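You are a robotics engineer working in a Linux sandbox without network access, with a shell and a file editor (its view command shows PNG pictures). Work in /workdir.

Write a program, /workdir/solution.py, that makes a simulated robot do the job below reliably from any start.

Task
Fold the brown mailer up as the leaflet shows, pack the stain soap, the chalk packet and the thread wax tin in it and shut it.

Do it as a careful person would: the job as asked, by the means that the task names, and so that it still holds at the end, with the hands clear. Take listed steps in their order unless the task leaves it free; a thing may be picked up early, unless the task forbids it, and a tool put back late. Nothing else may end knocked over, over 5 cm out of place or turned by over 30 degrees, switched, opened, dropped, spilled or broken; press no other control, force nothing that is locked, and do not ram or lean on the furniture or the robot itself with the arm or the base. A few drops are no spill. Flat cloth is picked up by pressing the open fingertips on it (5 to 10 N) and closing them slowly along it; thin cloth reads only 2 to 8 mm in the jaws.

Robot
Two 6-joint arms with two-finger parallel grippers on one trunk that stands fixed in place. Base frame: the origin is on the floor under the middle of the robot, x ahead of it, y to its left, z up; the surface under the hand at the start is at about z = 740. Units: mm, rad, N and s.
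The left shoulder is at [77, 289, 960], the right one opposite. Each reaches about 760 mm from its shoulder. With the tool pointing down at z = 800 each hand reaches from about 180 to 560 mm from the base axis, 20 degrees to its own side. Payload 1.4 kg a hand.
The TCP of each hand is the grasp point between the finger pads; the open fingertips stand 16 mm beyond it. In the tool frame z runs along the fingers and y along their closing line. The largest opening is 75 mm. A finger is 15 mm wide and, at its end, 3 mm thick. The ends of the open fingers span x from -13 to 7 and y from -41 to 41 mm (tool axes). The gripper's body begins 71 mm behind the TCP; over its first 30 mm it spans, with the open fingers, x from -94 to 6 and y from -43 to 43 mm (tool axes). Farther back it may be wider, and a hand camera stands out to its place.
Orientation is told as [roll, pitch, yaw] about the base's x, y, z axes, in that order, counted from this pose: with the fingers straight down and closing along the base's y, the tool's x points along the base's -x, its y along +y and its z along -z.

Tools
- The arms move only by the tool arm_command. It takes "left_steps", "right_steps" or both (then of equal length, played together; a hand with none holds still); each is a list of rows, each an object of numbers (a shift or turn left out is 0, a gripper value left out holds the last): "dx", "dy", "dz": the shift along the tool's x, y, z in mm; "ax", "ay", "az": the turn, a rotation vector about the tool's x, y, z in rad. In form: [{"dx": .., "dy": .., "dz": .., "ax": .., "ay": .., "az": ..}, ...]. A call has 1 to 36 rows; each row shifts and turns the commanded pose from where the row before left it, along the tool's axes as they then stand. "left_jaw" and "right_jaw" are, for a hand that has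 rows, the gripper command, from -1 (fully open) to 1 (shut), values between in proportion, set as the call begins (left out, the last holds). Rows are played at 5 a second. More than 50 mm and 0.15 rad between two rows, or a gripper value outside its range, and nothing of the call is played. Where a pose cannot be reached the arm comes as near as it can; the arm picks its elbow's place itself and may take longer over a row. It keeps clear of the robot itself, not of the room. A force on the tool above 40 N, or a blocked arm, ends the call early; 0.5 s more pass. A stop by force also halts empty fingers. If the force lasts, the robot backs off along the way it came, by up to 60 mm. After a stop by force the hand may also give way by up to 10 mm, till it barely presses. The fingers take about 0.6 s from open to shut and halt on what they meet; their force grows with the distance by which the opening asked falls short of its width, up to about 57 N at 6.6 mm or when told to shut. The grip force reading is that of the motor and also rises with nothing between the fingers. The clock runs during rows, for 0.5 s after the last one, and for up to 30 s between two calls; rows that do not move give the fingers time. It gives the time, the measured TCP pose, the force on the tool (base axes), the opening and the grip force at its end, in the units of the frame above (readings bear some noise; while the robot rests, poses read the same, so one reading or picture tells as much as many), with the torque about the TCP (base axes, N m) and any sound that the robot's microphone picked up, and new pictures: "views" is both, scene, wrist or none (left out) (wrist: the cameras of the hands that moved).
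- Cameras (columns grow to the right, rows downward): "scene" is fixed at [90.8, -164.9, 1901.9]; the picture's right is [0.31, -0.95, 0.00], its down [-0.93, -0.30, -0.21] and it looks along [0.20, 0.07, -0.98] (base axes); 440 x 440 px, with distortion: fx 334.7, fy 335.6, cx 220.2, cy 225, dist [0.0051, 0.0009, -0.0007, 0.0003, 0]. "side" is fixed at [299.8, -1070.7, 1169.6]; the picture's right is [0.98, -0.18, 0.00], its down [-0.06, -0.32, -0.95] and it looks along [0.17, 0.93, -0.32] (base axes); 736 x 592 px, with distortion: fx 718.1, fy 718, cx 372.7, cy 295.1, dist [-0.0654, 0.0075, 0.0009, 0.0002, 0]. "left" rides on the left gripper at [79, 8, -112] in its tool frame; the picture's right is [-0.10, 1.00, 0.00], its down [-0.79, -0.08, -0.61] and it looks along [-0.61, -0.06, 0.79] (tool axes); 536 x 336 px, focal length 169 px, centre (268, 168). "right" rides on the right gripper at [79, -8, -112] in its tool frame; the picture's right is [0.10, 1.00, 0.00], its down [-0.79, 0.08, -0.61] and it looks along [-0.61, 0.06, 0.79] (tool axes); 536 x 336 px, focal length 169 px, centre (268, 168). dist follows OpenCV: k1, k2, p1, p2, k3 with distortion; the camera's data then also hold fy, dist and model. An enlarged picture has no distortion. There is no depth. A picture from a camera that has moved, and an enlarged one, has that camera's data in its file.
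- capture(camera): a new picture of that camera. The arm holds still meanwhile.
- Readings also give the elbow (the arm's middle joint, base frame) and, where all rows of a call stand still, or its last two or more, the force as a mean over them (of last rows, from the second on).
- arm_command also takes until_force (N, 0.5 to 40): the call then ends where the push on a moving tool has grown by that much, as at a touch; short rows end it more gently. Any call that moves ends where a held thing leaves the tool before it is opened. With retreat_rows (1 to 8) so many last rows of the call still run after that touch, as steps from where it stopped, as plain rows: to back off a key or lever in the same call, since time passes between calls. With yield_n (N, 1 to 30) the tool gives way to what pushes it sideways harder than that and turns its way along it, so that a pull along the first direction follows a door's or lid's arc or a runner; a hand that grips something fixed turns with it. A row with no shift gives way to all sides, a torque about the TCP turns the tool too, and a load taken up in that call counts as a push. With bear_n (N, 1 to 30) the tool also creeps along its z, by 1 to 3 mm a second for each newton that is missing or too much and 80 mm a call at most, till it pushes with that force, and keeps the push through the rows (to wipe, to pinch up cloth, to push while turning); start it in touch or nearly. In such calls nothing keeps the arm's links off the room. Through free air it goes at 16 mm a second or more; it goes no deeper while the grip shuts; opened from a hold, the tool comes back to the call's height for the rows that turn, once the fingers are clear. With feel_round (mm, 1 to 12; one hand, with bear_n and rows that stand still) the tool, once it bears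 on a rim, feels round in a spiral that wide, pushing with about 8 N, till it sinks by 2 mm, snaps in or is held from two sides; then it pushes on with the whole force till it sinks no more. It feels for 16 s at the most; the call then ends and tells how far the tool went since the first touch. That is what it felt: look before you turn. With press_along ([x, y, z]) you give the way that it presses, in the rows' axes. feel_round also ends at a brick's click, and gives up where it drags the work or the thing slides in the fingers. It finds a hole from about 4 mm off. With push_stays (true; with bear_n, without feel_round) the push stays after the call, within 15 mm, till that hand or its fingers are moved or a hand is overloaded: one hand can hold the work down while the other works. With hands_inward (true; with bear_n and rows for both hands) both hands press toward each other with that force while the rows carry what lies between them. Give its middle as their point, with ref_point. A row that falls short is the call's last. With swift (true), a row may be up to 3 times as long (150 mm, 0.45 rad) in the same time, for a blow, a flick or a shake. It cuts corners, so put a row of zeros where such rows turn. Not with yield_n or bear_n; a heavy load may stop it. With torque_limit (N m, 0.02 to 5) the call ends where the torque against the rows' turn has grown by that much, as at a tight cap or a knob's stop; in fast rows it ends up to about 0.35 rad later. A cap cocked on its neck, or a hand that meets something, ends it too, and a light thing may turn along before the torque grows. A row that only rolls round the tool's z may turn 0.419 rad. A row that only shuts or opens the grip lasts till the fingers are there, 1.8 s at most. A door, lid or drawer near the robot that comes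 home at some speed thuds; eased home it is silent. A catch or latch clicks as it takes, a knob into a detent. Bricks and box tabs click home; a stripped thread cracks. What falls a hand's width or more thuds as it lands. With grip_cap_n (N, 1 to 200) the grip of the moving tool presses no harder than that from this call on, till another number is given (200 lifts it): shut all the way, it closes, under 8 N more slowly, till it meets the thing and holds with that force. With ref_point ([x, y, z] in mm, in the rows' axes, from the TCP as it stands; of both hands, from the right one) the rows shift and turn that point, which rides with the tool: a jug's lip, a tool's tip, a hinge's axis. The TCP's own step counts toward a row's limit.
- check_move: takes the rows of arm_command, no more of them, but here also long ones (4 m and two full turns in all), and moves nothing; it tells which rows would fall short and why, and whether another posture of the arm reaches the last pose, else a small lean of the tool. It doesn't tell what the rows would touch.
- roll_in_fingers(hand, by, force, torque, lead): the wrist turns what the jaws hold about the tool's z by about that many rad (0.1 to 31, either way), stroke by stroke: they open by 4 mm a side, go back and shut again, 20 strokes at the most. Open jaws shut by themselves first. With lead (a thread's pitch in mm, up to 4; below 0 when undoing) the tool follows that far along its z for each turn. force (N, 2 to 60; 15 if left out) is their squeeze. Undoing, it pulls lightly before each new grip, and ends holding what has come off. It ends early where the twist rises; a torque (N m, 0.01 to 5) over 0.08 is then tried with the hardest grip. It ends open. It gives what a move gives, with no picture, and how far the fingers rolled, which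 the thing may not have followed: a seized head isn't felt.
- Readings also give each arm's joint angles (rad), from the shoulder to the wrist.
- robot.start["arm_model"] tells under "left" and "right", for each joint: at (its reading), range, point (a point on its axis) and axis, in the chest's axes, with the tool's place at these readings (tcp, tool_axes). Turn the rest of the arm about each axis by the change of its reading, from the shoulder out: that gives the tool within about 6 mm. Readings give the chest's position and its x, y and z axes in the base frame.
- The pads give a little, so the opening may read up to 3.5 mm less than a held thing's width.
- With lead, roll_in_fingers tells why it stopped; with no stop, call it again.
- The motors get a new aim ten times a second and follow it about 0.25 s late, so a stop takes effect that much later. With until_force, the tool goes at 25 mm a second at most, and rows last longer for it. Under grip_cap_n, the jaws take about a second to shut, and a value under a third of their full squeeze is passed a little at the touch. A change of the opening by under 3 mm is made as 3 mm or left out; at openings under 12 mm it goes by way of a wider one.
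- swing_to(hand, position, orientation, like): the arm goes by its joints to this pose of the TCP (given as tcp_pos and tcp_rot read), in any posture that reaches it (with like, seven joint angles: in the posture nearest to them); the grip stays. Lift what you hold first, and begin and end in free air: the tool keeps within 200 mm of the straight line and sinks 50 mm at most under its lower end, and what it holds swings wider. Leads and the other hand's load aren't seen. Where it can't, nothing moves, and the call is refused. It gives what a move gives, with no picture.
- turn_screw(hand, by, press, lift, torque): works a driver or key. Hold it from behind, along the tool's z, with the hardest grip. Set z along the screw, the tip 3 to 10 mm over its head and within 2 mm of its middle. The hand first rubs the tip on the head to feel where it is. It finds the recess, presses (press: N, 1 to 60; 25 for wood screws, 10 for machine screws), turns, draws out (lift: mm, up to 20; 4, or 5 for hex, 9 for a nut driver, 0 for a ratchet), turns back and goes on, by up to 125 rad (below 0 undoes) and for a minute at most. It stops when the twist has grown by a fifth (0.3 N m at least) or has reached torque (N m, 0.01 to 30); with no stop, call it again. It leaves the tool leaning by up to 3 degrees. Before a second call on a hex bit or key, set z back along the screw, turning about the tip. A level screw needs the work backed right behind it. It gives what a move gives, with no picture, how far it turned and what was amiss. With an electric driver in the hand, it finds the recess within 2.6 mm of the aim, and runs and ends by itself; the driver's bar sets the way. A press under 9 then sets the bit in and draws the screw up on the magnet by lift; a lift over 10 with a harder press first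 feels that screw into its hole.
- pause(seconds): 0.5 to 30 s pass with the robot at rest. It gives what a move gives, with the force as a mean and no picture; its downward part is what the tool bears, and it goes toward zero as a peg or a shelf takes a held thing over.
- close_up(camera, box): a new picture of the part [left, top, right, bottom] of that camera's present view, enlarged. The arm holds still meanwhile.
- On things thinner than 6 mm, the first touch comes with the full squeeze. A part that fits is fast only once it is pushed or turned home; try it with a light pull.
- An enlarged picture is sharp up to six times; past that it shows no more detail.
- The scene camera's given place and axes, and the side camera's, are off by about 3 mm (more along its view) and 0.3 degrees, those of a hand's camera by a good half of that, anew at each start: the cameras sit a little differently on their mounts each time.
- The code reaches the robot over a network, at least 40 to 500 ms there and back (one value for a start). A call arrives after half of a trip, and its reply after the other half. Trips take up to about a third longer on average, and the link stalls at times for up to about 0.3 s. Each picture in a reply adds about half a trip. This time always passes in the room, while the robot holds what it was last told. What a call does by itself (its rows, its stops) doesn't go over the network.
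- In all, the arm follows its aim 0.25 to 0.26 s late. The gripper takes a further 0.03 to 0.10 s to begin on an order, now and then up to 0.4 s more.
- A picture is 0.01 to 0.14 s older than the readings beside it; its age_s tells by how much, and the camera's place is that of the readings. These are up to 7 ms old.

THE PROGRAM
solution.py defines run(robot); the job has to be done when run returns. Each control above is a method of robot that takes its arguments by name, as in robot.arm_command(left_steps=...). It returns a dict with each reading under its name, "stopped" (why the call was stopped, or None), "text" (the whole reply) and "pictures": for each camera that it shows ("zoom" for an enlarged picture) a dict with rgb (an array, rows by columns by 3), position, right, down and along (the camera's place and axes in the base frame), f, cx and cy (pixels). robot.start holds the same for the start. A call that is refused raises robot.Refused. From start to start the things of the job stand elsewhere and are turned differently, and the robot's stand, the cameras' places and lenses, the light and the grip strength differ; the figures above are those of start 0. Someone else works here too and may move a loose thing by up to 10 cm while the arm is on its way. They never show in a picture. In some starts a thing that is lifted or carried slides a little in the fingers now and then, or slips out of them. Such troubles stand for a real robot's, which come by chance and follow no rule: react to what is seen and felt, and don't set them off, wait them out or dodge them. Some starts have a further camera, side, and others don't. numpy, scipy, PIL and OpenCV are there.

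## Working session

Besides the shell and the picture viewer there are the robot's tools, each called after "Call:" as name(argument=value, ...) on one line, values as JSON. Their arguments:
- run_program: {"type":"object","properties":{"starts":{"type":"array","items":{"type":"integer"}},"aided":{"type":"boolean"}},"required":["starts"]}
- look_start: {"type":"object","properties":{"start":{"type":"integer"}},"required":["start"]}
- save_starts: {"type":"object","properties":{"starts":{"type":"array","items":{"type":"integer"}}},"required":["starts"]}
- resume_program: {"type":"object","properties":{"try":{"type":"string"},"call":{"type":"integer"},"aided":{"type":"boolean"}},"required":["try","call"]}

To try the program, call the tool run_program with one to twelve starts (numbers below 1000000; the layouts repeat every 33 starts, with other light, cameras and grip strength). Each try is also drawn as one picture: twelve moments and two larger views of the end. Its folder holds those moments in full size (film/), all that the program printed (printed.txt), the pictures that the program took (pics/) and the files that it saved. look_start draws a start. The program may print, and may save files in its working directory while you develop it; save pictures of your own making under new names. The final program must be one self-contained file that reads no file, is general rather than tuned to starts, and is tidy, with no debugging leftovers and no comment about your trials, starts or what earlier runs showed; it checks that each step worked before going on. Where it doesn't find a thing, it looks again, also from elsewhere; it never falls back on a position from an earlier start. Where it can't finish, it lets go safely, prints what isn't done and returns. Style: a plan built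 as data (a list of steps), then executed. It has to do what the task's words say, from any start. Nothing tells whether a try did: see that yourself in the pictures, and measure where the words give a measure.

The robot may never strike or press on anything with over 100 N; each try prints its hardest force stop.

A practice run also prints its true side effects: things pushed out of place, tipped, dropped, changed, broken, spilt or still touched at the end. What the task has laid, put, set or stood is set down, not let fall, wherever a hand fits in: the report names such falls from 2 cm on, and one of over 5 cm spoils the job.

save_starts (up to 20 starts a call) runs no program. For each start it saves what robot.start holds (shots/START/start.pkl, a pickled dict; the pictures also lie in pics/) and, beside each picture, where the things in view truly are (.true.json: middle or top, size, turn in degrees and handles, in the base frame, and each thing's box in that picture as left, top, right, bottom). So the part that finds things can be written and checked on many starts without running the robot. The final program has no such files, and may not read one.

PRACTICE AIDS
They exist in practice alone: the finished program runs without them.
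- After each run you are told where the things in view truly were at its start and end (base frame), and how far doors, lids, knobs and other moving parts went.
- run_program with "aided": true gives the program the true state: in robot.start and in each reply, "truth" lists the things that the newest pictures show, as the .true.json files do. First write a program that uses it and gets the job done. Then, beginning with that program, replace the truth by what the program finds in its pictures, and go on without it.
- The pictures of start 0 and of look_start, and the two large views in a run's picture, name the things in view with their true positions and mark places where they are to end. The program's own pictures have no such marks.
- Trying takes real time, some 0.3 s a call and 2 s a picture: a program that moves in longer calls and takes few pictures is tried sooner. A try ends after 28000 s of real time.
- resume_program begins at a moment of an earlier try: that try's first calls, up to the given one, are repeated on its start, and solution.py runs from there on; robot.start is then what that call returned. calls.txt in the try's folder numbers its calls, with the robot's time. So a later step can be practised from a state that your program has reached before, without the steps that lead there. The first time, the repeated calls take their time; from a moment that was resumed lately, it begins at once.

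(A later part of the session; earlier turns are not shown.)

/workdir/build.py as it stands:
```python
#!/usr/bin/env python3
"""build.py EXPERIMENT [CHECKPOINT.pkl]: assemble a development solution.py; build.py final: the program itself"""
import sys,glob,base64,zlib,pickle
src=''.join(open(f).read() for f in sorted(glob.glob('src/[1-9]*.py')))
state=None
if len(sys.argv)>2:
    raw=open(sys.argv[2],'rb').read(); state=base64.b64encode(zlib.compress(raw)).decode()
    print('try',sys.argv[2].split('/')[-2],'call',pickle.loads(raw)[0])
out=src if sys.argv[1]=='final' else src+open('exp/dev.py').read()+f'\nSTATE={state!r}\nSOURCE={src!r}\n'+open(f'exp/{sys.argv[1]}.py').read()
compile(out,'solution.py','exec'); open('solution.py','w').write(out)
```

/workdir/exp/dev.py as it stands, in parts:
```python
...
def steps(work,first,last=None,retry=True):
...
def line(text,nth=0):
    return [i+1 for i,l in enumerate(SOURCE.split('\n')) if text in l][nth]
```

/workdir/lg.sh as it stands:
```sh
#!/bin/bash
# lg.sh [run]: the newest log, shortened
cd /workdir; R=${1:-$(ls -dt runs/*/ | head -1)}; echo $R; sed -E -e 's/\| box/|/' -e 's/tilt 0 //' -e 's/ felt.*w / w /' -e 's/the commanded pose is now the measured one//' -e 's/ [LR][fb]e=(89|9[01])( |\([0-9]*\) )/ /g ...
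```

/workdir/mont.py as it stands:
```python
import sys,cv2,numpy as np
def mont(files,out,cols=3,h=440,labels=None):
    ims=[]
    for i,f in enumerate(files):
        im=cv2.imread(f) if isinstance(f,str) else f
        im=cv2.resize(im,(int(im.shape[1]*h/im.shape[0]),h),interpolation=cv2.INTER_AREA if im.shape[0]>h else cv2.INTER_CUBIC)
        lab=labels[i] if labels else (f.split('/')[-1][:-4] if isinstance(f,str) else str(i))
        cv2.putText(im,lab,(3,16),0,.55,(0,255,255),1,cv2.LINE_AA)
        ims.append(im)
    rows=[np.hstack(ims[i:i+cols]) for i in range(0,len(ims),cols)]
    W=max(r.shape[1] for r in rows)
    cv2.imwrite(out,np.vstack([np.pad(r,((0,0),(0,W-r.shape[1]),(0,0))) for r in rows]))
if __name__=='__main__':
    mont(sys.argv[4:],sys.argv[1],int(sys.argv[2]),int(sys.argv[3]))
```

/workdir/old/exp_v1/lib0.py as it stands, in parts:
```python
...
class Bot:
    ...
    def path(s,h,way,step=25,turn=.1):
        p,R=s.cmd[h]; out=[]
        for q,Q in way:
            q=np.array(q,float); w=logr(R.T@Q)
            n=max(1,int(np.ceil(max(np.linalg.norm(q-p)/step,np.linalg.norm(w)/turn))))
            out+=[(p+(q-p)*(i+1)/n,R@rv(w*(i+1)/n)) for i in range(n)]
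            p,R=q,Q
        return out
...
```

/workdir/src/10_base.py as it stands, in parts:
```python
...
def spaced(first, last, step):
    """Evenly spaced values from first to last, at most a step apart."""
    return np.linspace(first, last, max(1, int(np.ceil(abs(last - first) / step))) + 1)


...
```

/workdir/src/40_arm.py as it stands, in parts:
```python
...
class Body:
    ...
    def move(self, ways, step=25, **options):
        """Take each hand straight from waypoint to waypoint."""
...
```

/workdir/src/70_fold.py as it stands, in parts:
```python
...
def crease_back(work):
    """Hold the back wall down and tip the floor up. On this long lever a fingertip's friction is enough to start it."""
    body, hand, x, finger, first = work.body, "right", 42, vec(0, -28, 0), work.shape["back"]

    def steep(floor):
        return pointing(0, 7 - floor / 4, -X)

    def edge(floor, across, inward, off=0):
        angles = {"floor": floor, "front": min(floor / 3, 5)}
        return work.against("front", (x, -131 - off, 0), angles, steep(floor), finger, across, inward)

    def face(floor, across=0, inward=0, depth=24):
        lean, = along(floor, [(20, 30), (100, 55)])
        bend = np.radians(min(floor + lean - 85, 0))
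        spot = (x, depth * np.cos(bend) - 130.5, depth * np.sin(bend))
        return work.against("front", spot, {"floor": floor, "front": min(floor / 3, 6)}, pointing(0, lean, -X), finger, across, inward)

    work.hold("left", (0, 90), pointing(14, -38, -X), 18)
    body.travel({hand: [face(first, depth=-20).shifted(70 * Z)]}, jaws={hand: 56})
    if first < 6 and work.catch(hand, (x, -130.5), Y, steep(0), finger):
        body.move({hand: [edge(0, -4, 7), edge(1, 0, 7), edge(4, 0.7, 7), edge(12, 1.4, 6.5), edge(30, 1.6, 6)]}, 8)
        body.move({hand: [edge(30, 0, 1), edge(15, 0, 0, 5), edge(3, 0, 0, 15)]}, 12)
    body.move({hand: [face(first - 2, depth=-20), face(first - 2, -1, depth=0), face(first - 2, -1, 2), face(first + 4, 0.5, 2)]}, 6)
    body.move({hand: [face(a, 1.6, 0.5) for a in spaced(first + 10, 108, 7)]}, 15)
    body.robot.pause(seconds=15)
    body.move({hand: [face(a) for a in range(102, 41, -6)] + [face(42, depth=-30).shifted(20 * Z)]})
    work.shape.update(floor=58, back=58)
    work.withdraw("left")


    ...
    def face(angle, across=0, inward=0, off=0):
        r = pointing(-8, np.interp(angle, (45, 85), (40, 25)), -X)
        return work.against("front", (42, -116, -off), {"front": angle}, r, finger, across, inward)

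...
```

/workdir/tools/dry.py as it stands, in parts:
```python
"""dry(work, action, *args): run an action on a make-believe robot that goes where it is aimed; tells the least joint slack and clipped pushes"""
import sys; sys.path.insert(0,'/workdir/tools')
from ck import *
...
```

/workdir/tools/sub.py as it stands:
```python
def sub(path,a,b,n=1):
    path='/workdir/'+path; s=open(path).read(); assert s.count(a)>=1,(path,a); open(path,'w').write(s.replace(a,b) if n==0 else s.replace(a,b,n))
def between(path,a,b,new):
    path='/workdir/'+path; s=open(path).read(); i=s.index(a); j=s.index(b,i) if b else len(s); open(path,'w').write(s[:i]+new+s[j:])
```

Call:
resume_program(try="091_start5", call=123, aided=true)

```text
start 5: the program ran to its end; ended at 310 s after 31 calls; force stops 0; side effects: none; picture: runs/096_start5/film.png
truly, at the start (base frame, mm): brown mailer middle [363.0, 83.0, 741.0], turned -95.0 degrees; stain soap middle [247.0, 310.0, 749.0], turned 161.0 degrees; brown mailer inside top [367.0, 83.0, 743.0], turned -95.0 degrees; chalk packet middle [417.0, 389.0, 748.0], turned -141.0 degrees; thread wax tin middle [329.0, -319.0, 748.0], turned -90.0 degrees; brown mailer right front ear middle [257.0, -35.0, 741.0], turned to -0.0 degrees (shut 90.0, open 0.0); brown mailer right outer wall middle [350.0, -54.0, 741.0], turned to 0.0 degrees (shut 90.0, open 0.0); brown mailer right wall top middle [346.0, -92.0, 741.0], turned to 0.0 degrees (shut 90.0, open 0.0); brown mailer front wall middle [267.0, 92.0, 741.0], turned to 0.0 degrees (shut 90.0, open 0.0); brown mailer right inner wall middle [343.0, -129.0, 741.0], turned to 0.0 degrees (shut 90.0, open 0.0); brown mailer left front ear middle [280.0, 219.0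, 741.0], turned to -0.0 degrees (shut 90.0, open 0.0); brown mailer left outer wall middle [375.0, 221.0, 741.0], turned to 0.0 degrees (shut 90.0, open 0.0); brown mailer right back ear middle [445.0, -53.0, 741.0], turned to 0.0 degrees (shut 90.0, open 0.0); brown mailer left wall top middle [379.0, 258.0, 741.0], turned to 0.0 degrees (shut 90.0, open 0.0); brown mailer left inner wall middle [382.0, 295.0, 741.0], turned to 0.0 degrees (shut 90.0, open 0.0); brown mailer back wall middle [458.0, 74.0, 741.0], turned to -0.0 degrees (shut 90.0, open 0.0)
truly, at the end (base frame, mm): brown mailer middle [371.0, 32.0, 748.0], turned -29.0 degrees; stain soap middle [357.0, 486.0, 749.0], turned -147.0 degrees; brown mailer inside top [373.0, 36.0, 749.0], turned -29.0 degrees; chalk packet middle [472.0, 438.0, 748.0], turned -160.0 degrees; thread wax tin middle [387.0, -397.0, 748.0], turned -103.0 degrees; brown mailer left lid wing middle [360.0, 256.0, 742.0], turned to 0.3 degrees (shut 90.0, open 0.0); brown mailer left back ear middle [305.0, 176.0, 742.0], turned to 0.3 degrees (shut 90.0, open 0.0); brown mailer left wall top middle [218.0, 117.0, 749.0], turned to -1.4 degrees (shut 90.0, open 0.0); brown mailer left inner wall middle [185.0, 135.0, 748.0], turned to -0.8 degrees (shut 90.0, open 0.0); brown mailer left outer wall middle [251.0, 99.0, 749.0], turned to 1.0 degrees (shut 90.0, open 0.0); brown mailer front wall middle [329.0, -44.0, 777.0], turned to 34.4 degrees (shut 90.0, open 0.0); brown mailer right front ear middle [441.0, -105.0, 776.0], turned to -0.0 degrees (shut 90.0, open 0.0); brown mailer lid middle [463.0, 198.0, 742.0], turned to 0.3 degrees (shut 90.0, open 0.0); brown mailer back wall middle [418.0, 116.0, 742.0], turned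 to 6.0 degrees (shut 90.0, open 0.0); brown mailer left front ear middle [218.0, 18.0, 776.0], turned to 0.1 degrees (shut 90.0, open 0.0); brown mailer tuck flap middle [507.0, 278.0, 742.0], turned to 0.0 degrees (shut 90.0, open 0.0)
truly, parts that move: brown mailer right front ear turns from 90 (shut) to 0 (open) degrees: -0 at the start, -0 to -0 on the way, -0 at the end; brown mailer right outer wall turns from 90 (shut) to 0 (open) degrees: 0 at the start, 0 to 1.8 on the way, 1 at the end; brown mailer right wall top turns from 90 (shut) to 0 (open) degrees: 0 at the start, 0 to 0.4 on the way, 0.4 at the end; brown mailer front wall turns from 90 (shut) to 0 (open) degrees: 0 at the start, -0.2 to 34.4 on the way, 34.4 at the end; brown mailer right inner wall turns from 90 (shut) to 0 (open) degrees: 0 at the start, 0 to 0 on the way, 0 at the end; brown mailer left front ear turns from 90 (shut) to 0 (open) degrees: -0 at the start, -0 to 0.1 on the way, 0.1 at the end; brown mailer left outer wall turns from 90 (shut) to 0 (open) degrees: 0 at the start, 0 to 1 on the way, 1 at the end; brown mailer right back ear turns from 90 (shut) to 0 (open) degrees: 0 at the start, 0 to 0.3 on the way, 0.3 at the end
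Trouble at 'crease the back wall': the crease of the floor stands at 12 degrees.
```

```bash
cd /workdir; W=170 ./lg.sh; cd runs/096_start5; python3 ../../mont.py ../../v/a.png 5 240 $(ls s*[0-9][0-9][0-9][0-9].jpg | awk 'NR%2==0' | tail -20)
```

```text
runs/096_start5/
    124 hold:1023 l tip [-22.4 149.2  98.6] miss [-5.1  4.8 -4. ] read [4.7 3.  0.7] w 0.0
    125 hold:1024 l tip [ 0.4 89.5  6. ] miss [ 0.4 -0.5  3. ] read [ -0.5  -5.7 -20.1] w 0.0
    126 crease_back:1374 r tip [  44.8 -118.3  102.1] miss [ 2.8 -0.5  1.8] read [-1.1  0.9 -2.5] w 56.0
[128] crease_back1374:  | 372 33 -29 err -6.4 1.1 -0.3
    129 catch:1069 r tip [  42.4 -110.1   12.6] miss [ 0.4 -2.4  1.2] read [ 0.   0.4 -2. ] w 56.0
    130 catch:1070 r tip [  44.1 -109.6    3.5] miss [ 2.1 -1.9  0.1] read [-2.3 -1.5 -6.7] w 55.9
    131 catch:1073 r tip [  45.7 -102.6    4.7] miss [1.7 0.1 1.1] read [ 2.1  8.7 -2.6] w 56.4
    132 crease_back:1376 r tip [ 45.5 -74.2 100.2] miss [ 3.5  0.6 -1.2] read [ 2.2 11.8  0.2] w 56.5
[134] crease_back1376: floor=28(0) front=10(0) back=27(0) Router=2 | 375 39 -29 tilt 28 err -9.4 -4.9 -0.3
    135 crease_back:1377 r tip [  39.2 -121.    17.6] miss [-2.8 -3.1  2.2] read [ 0.2 -0.1 -2.3] w 56.0
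[137] crease_back1377: floor=5(0) back=5(0) | 372 33 -29 tilt 5 err -6.4 1.1 -0.3
    138 crease_back:1378 r tip [ 45.7 -96.2  15.2] miss [ 3.7 -3.7  1.2] read [ 1.1  4.8 -2.1] w 56.2
[140] crease_back1378: floor=6(0) back=6(0) | 372 33 -29 tilt 6 err -6.4 1.1 -0.3
    141 crease_back:1379 r tip [ 46.4 130.3 179.6] miss [ 4.4 -2.2 -3.5] read [ 2.8  7.1 -0.4] w 56.0
[143] crease_back1379: floor=6(0) front=34(0) back=6(0) | 371 32 -29 tilt 6 err -5.4 2.1 -0.3
    145 crease_back:1381 r tip [ 44.3 -65.3 197.8] miss [2.3 7.  2.6] read [0.3 0.2 3.1] w 56.0
[147] crease_back1381: floor=6(0) front=34(0) back=6(0) | 371 32 -29 tilt 6 err -5.4 2.1 -0.3
[152] crease_back: floor=6(12) front=34(0) back=6(13) Lbe=0 | 371 32 -29 tilt 6 err -5.3 1.2 -0.1
[152] TROUBLE in crease_back : <run_path>.Failed: the crease of the floor stands at 12 degrees @ ['check:1772']
     l tip [-177.8  150.3  303.5] miss [2.5 1.4 3.5] read [-1.6 -0.7 -2.6] w 75.0
     r tip [  61.1 -286.4  299.8] miss [-1.6  1.8 -0.2] read [ 1.  -1.8  2.6] w 75.0
[154] trouble: floor=6(12) front=34(0) back=6(13) Lbe=0 | 371 32 -29 tilt 6 err -5.3 1.2 -0.1
```

View /workdir/v/a.png

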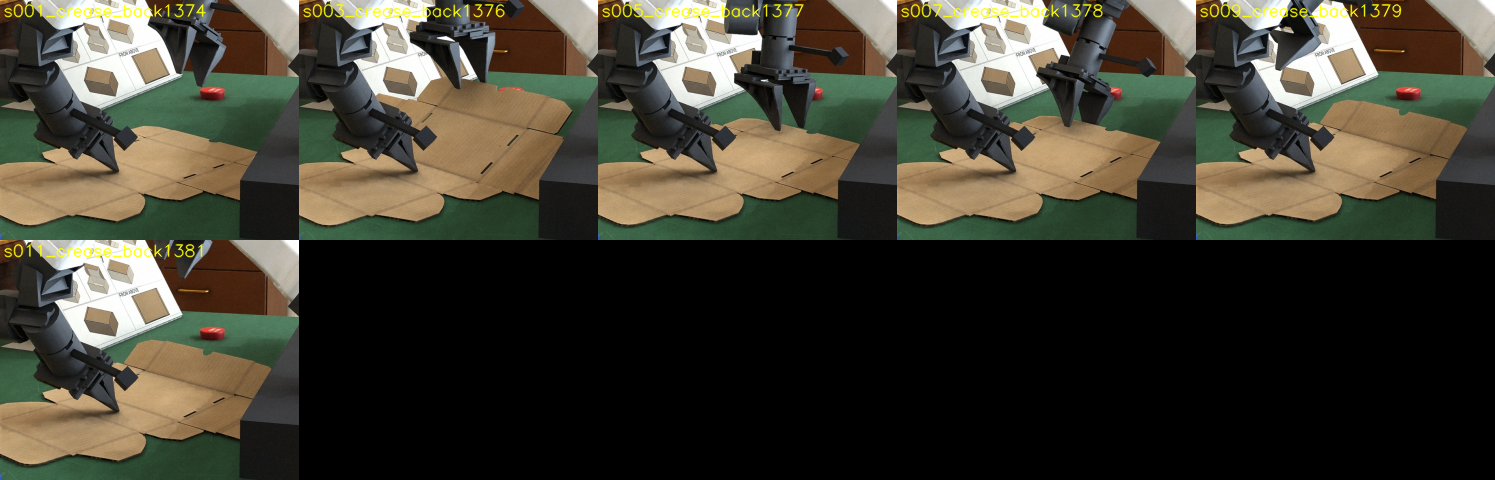

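```bash
cd /workdir; python3 - <<'E'
import sys; sys.path.insert(0,'/workdir/tools')
from sub import *
sub('src/70_fold.py','''    body.move({hand: [face(a, 1.6, 0.5) for a in spaced(first + 10, 108, 7)]}, 15)
''','''    for a in spaced(first + 10, 108, 7):
        body.move({hand: [face(a, 1.6, 0.5)]}, 15)
''')
E
cat > exp/t1.py <<'E'
L=line('face(a, 1.6, 0.5)')
def experiment(work,nxt):
    global TRACE,STOP
    STOP=True
    TRACE=lambda f,l,n: 3 if l==L else 0
    steps(work,'crease_back','fold_back')
E
python3 build.py t1 runs/091_start5/ck_fold_front.pkl
```

```text
try 091_start5 call 123
```

Call:
resume_program(try="091_start5", call=123, aided=true)

```text
start 5: the program ran to its end; ended at 322 s after 48 calls; force stops 0; side effects: none; picture: runs/097_start5/film.png
truly, at the start (base frame, mm): brown mailer middle [363.0, 83.0, 741.0], turned -95.0 degrees; stain soap middle [247.0, 310.0, 749.0], turned 161.0 degrees; brown mailer inside top [367.0, 83.0, 743.0], turned -95.0 degrees; chalk packet middle [417.0, 389.0, 748.0], turned -141.0 degrees; thread wax tin middle [329.0, -319.0, 748.0], turned -90.0 degrees; brown mailer right front ear middle [257.0, -35.0, 741.0], turned to -0.0 degrees (shut 90.0, open 0.0); brown mailer right outer wall middle [350.0, -54.0, 741.0], turned to 0.0 degrees (shut 90.0, open 0.0); brown mailer right wall top middle [346.0, -92.0, 741.0], turned to 0.0 degrees (shut 90.0, open 0.0); brown mailer front wall middle [267.0, 92.0, 741.0], turned to 0.0 degrees (shut 90.0, open 0.0); brown mailer right inner wall middle [343.0, -129.0, 741.0], turned to 0.0 degrees (shut 90.0, open 0.0); brown mailer left front ear middle [280.0, 219.0, 741.0], turned to -0.0 degrees (shut 90.0, open 0.0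); brown mailer left outer wall middle [375.0, 221.0, 741.0], turned to 0.0 degrees (shut 90.0, open 0.0); brown mailer right back ear middle [445.0, -53.0, 741.0], turned to 0.0 degrees (shut 90.0, open 0.0); brown mailer left wall top middle [379.0, 258.0, 741.0], turned to 0.0 degrees (shut 90.0, open 0.0); brown mailer left inner wall middle [382.0, 295.0, 741.0], turned to 0.0 degrees (shut 90.0, open 0.0); brown mailer back wall middle [458.0, 74.0, 741.0], turned to -0.0 degrees (shut 90.0, open 0.0)
truly, at the end (base frame, mm): brown mailer middle [371.0, 32.0, 749.0], turned -29.0 degrees; stain soap middle [357.0, 486.0, 749.0], turned -147.0 degrees; brown mailer inside top [373.0, 36.0, 750.0], turned -29.0 degrees; chalk packet middle [472.0, 438.0, 748.0], turned -160.0 degrees; thread wax tin middle [387.0, -397.0, 748.0], turned -103.0 degrees; brown mailer left lid wing middle [360.0, 256.0, 742.0], turned to 0.3 degrees (shut 90.0, open 0.0); brown mailer left back ear middle [305.0, 176.0, 742.0], turned to 0.3 degrees (shut 90.0, open 0.0); brown mailer left wall top middle [218.0, 117.0, 750.0], turned to -1.3 degrees (shut 90.0, open 0.0); brown mailer left inner wall middle [185.0, 135.0, 749.0], turned to -1.0 degrees (shut 90.0, open 0.0); brown mailer left outer wall middle [251.0, 99.0, 750.0], turned to 1.0 degrees (shut 90.0, open 0.0); brown mailer front wall middle [329.0, -44.0, 779.0], turned to 33.3 degrees (shut 90.0, open 0.0); brown mailer right front ear middle [441.0, -105.0, 778.0], turned to -0.0 degrees (shut 90.0, open 0.0); brown mailer lid middle [463.0, 198.0, 742.0], turned to 0.2 degrees (shut 90.0, open 0.0); brown mailer left front ear middle [218.0, 18.0, 778.0], turned to 0.1 degrees (shut 90.0, open 0.0); brown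 mailer back wall middle [418.0, 116.0, 742.0], turned to 7.0 degrees (shut 90.0, open 0.0); brown mailer tuck flap middle [507.0, 278.0, 742.0], turned to 0.0 degrees (shut 90.0, open 0.0)
truly, parts that move: brown mailer right front ear turns from 90 (shut) to 0 (open) degrees: -0 at the start, -0 to -0 on the way, -0 at the end; brown mailer right outer wall turns from 90 (shut) to 0 (open) degrees: 0 at the start, 0 to 2.1 on the way, 1 at the end; brown mailer right wall top turns from 90 (shut) to 0 (open) degrees: 0 at the start, 0 to 0.4 on the way, 0.3 at the end; brown mailer front wall turns from 90 (shut) to 0 (open) degrees: 0 at the start, -0.2 to 63.2 on the way, 33.3 at the end; brown mailer right inner wall turns from 90 (shut) to 0 (open) degrees: 0 at the start, 0 to 0 on the way, 0 at the end; brown mailer left front ear turns from 90 (shut) to 0 (open) degrees: -0 at the start, -0 to 0.1 on the way, 0.1 at the end; brown mailer left outer wall turns from 90 (shut) to 0 (open) degrees: 0 at the start, 0 to 2.1 on the way, 1 at the end; brown mailer right back ear turns from 90 (shut) to 0 (open) degrees: 0 at the start, 0 to 0.3 on the way, 0.3 at the end
Trouble at 'crease the back wall': the crease of the floor stands at 15 degrees.
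```

```bash
cd /workdir; W=170 ./lg.sh | head -36; cd runs/097_start5; python3 ../../mont.py ../../v/a.png 4 300 $(ls s*[0-9][0-9][0-9][0-9].jpg | head -12)
```

```text
runs/097_start5/
    133 crease_back:1380 r tip [ 46.5 -93.9  27.1] miss [ 4.5 -3.6 -3.8] read [0.3 3.7 2.6] w 56.2
[134] crease_back1380: floor=9(0) back=9(0) | 372 33 -29 tilt 9 err -6.4 1.1 -0.3
    135 crease_back:1380 r tip [ 45.  -86.5  53.1] miss [ 3.  -2.1 -2.6] read [0.1 2.8 3.4] w 56.2
[136] crease_back1380: floor=17(0) front=2 back=17(0) Louter=2 Router=2 | 373 35 -29 tilt 17 err -7.4 -0.9 -0.3
    137 crease_back:1380 r tip [ 45.1 -78.8  74.7] miss [ 3.1 -3.4 -3.8] read [0.4 2.8 4.6] w 56.2
[138] crease_back1380: floor=23(0) front=4(0) back=23(0) Louter=2 Router=2 | 374 37 -29 tilt 23 err -8.4 -2.9 -0.3
    139 crease_back:1380 r tip [ 45.8 -69.1  93.9] miss [ 3.8 -5.4 -6.5] read [-0.1  4.5  5.2] w 56.3
[140] crease_back1380: floor=28(0) front=8(0) back=27(0) Router=2 | 375 39 -29 tilt 28 err -9.4 -4.9 -0.3
    141 crease_back:1380 r tip [ 45.5 -60.3 105.7] miss [  3.5 -10.6 -14.9] read [-2.1  2.9  8. ] w 56.4
[142] crease_back1380: floor=28(0) front=19(0) back=28(0) | 375 39 -29 tilt 28 err -9.4 -4.9 -0.3
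    143 crease_back:1380 r tip [ 45.7 -51.4 113.9] miss [  3.7 -17.8 -25.2] read [-2.9  2.5  9.2] w 56.5
[144] crease_back1380: floor=28(0) front=28(0) back=28(0) | 375 39 -29 tilt 28 err -9.4 -4.9 -0.3
    145 crease_back:1380 r tip [ 44.3 -43.6 123. ] miss [  2.3 -25.7 -30.8] read [0.  6.5 6.2] w 56.5
[146] crease_back1380: floor=28(0) front=42(0) back=28(0) | 375 39 -29 tilt 28 err -9.4 -4.9 -0.3
    147 crease_back:1380 r tip [ 43.4 -28.7 135.6] miss [  1.4 -27.2 -30.3] read [1.6 8.4 2. ] w 56.4
[148] crease_back1380: floor=28(0) front=63(0) back=28(0) | 375 39 -29 tilt 28 err -9.4 -4.9 -0.3
    149 crease_back:1380 r tip [ 45.4   6.7 160.4] miss [  3.4  -9.5 -15.4] read [0.7 1.2 1.5] w 56.0
[150] crease_back1380: floor=7(0) front=33(0) back=7(0) | 372 32 -29 tilt 7 err -6.4 2.1 -0.3
    151 crease_back:1380 r tip [ 45.5  37.  192.5] miss [3.5 2.3 9.1] read [ 2.1  5.8 -0.6] w 56.0
[152] crease_back1380: floor=7(0) front=33(0) back=7(0) | 372 32 -29 tilt 7 err -6.4 2.1 -0.3
    153 crease_back:1380 r tip [ 43.   54.9 193. ] miss [1.  1.  4.6] read [1.3 4.7 0.3] w 56.0
[154] crease_back1380: floor=7(0) front=33(0) back=7(0) | 372 32 -29 tilt 7 err -6.4 2.1 -0.3
    155 crease_back:1380 r tip [ 42.6  72.2 193.1] miss [ 0.6 -1.4  2. ] read [ 1.8  5.5 -0.1] w 56.0
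[156] crease_back1380: floor=7(0) front=33(0) back=7(0) | 372 32 -29 tilt 7 err -6.4 2.1 -0.3
    157 crease_back:1380 r tip [ 43.2  90.3 189.2] miss [ 1.2 -2.9 -1.9] read [1.6 6.1 0. ] w 56.0
[158] crease_back1380: floor=7(0) front=33(0) back=7(0) | 372 32 -29 tilt 7 err -6.4 2.1 -0.3
    159 crease_back:1380 r tip [ 44.9 108.2 182.5] miss [ 2.9 -4.6 -6.2] read [ 2.2  5.3 -0.2] w 56.0
[160] crease_back1380: floor=7(0) front=33(0) back=7(0) | 371 32 -29 tilt 7 err -5.4 2.1 -0.3
    161 crease_back:1380 r tip [ 46.  130.6 178.1] miss [ 4.  -1.9 -5. ] read [ 2.8  6.5 -0.1] w 56.0
[162] crease_back1380: floor=7(0) front=33(0) back=7(0) | 371 32 -29 tilt 7 err -5.4 2.1 -0.3
[169] crease_back: floor=7(15) front=33(0) back=7(16) Lbe=0 | 371 32 -29 tilt 7 err -4.9 1.9 -0.1
[169] TROUBLE in crease_back : <run_path>.Failed: the crease of the floor stands at 15 degrees @ ['check:1773']
     l tip [-182.5  151.4  303.9] miss [-2.2  2.6  3.9] read [-0.9 -1.1 -2.2] w 75.0
     r tip [  61.4 -287.9  301.1] miss [-1.1  0.4  1.1] read [ 0.6 -1.3  3. ] w 75.0
[171] trouble: floor=7(15) front=33(0) back=7(16) Lbe=0 | 371 32 -29 tilt 7 err -4.9 1.9 -0.1
```

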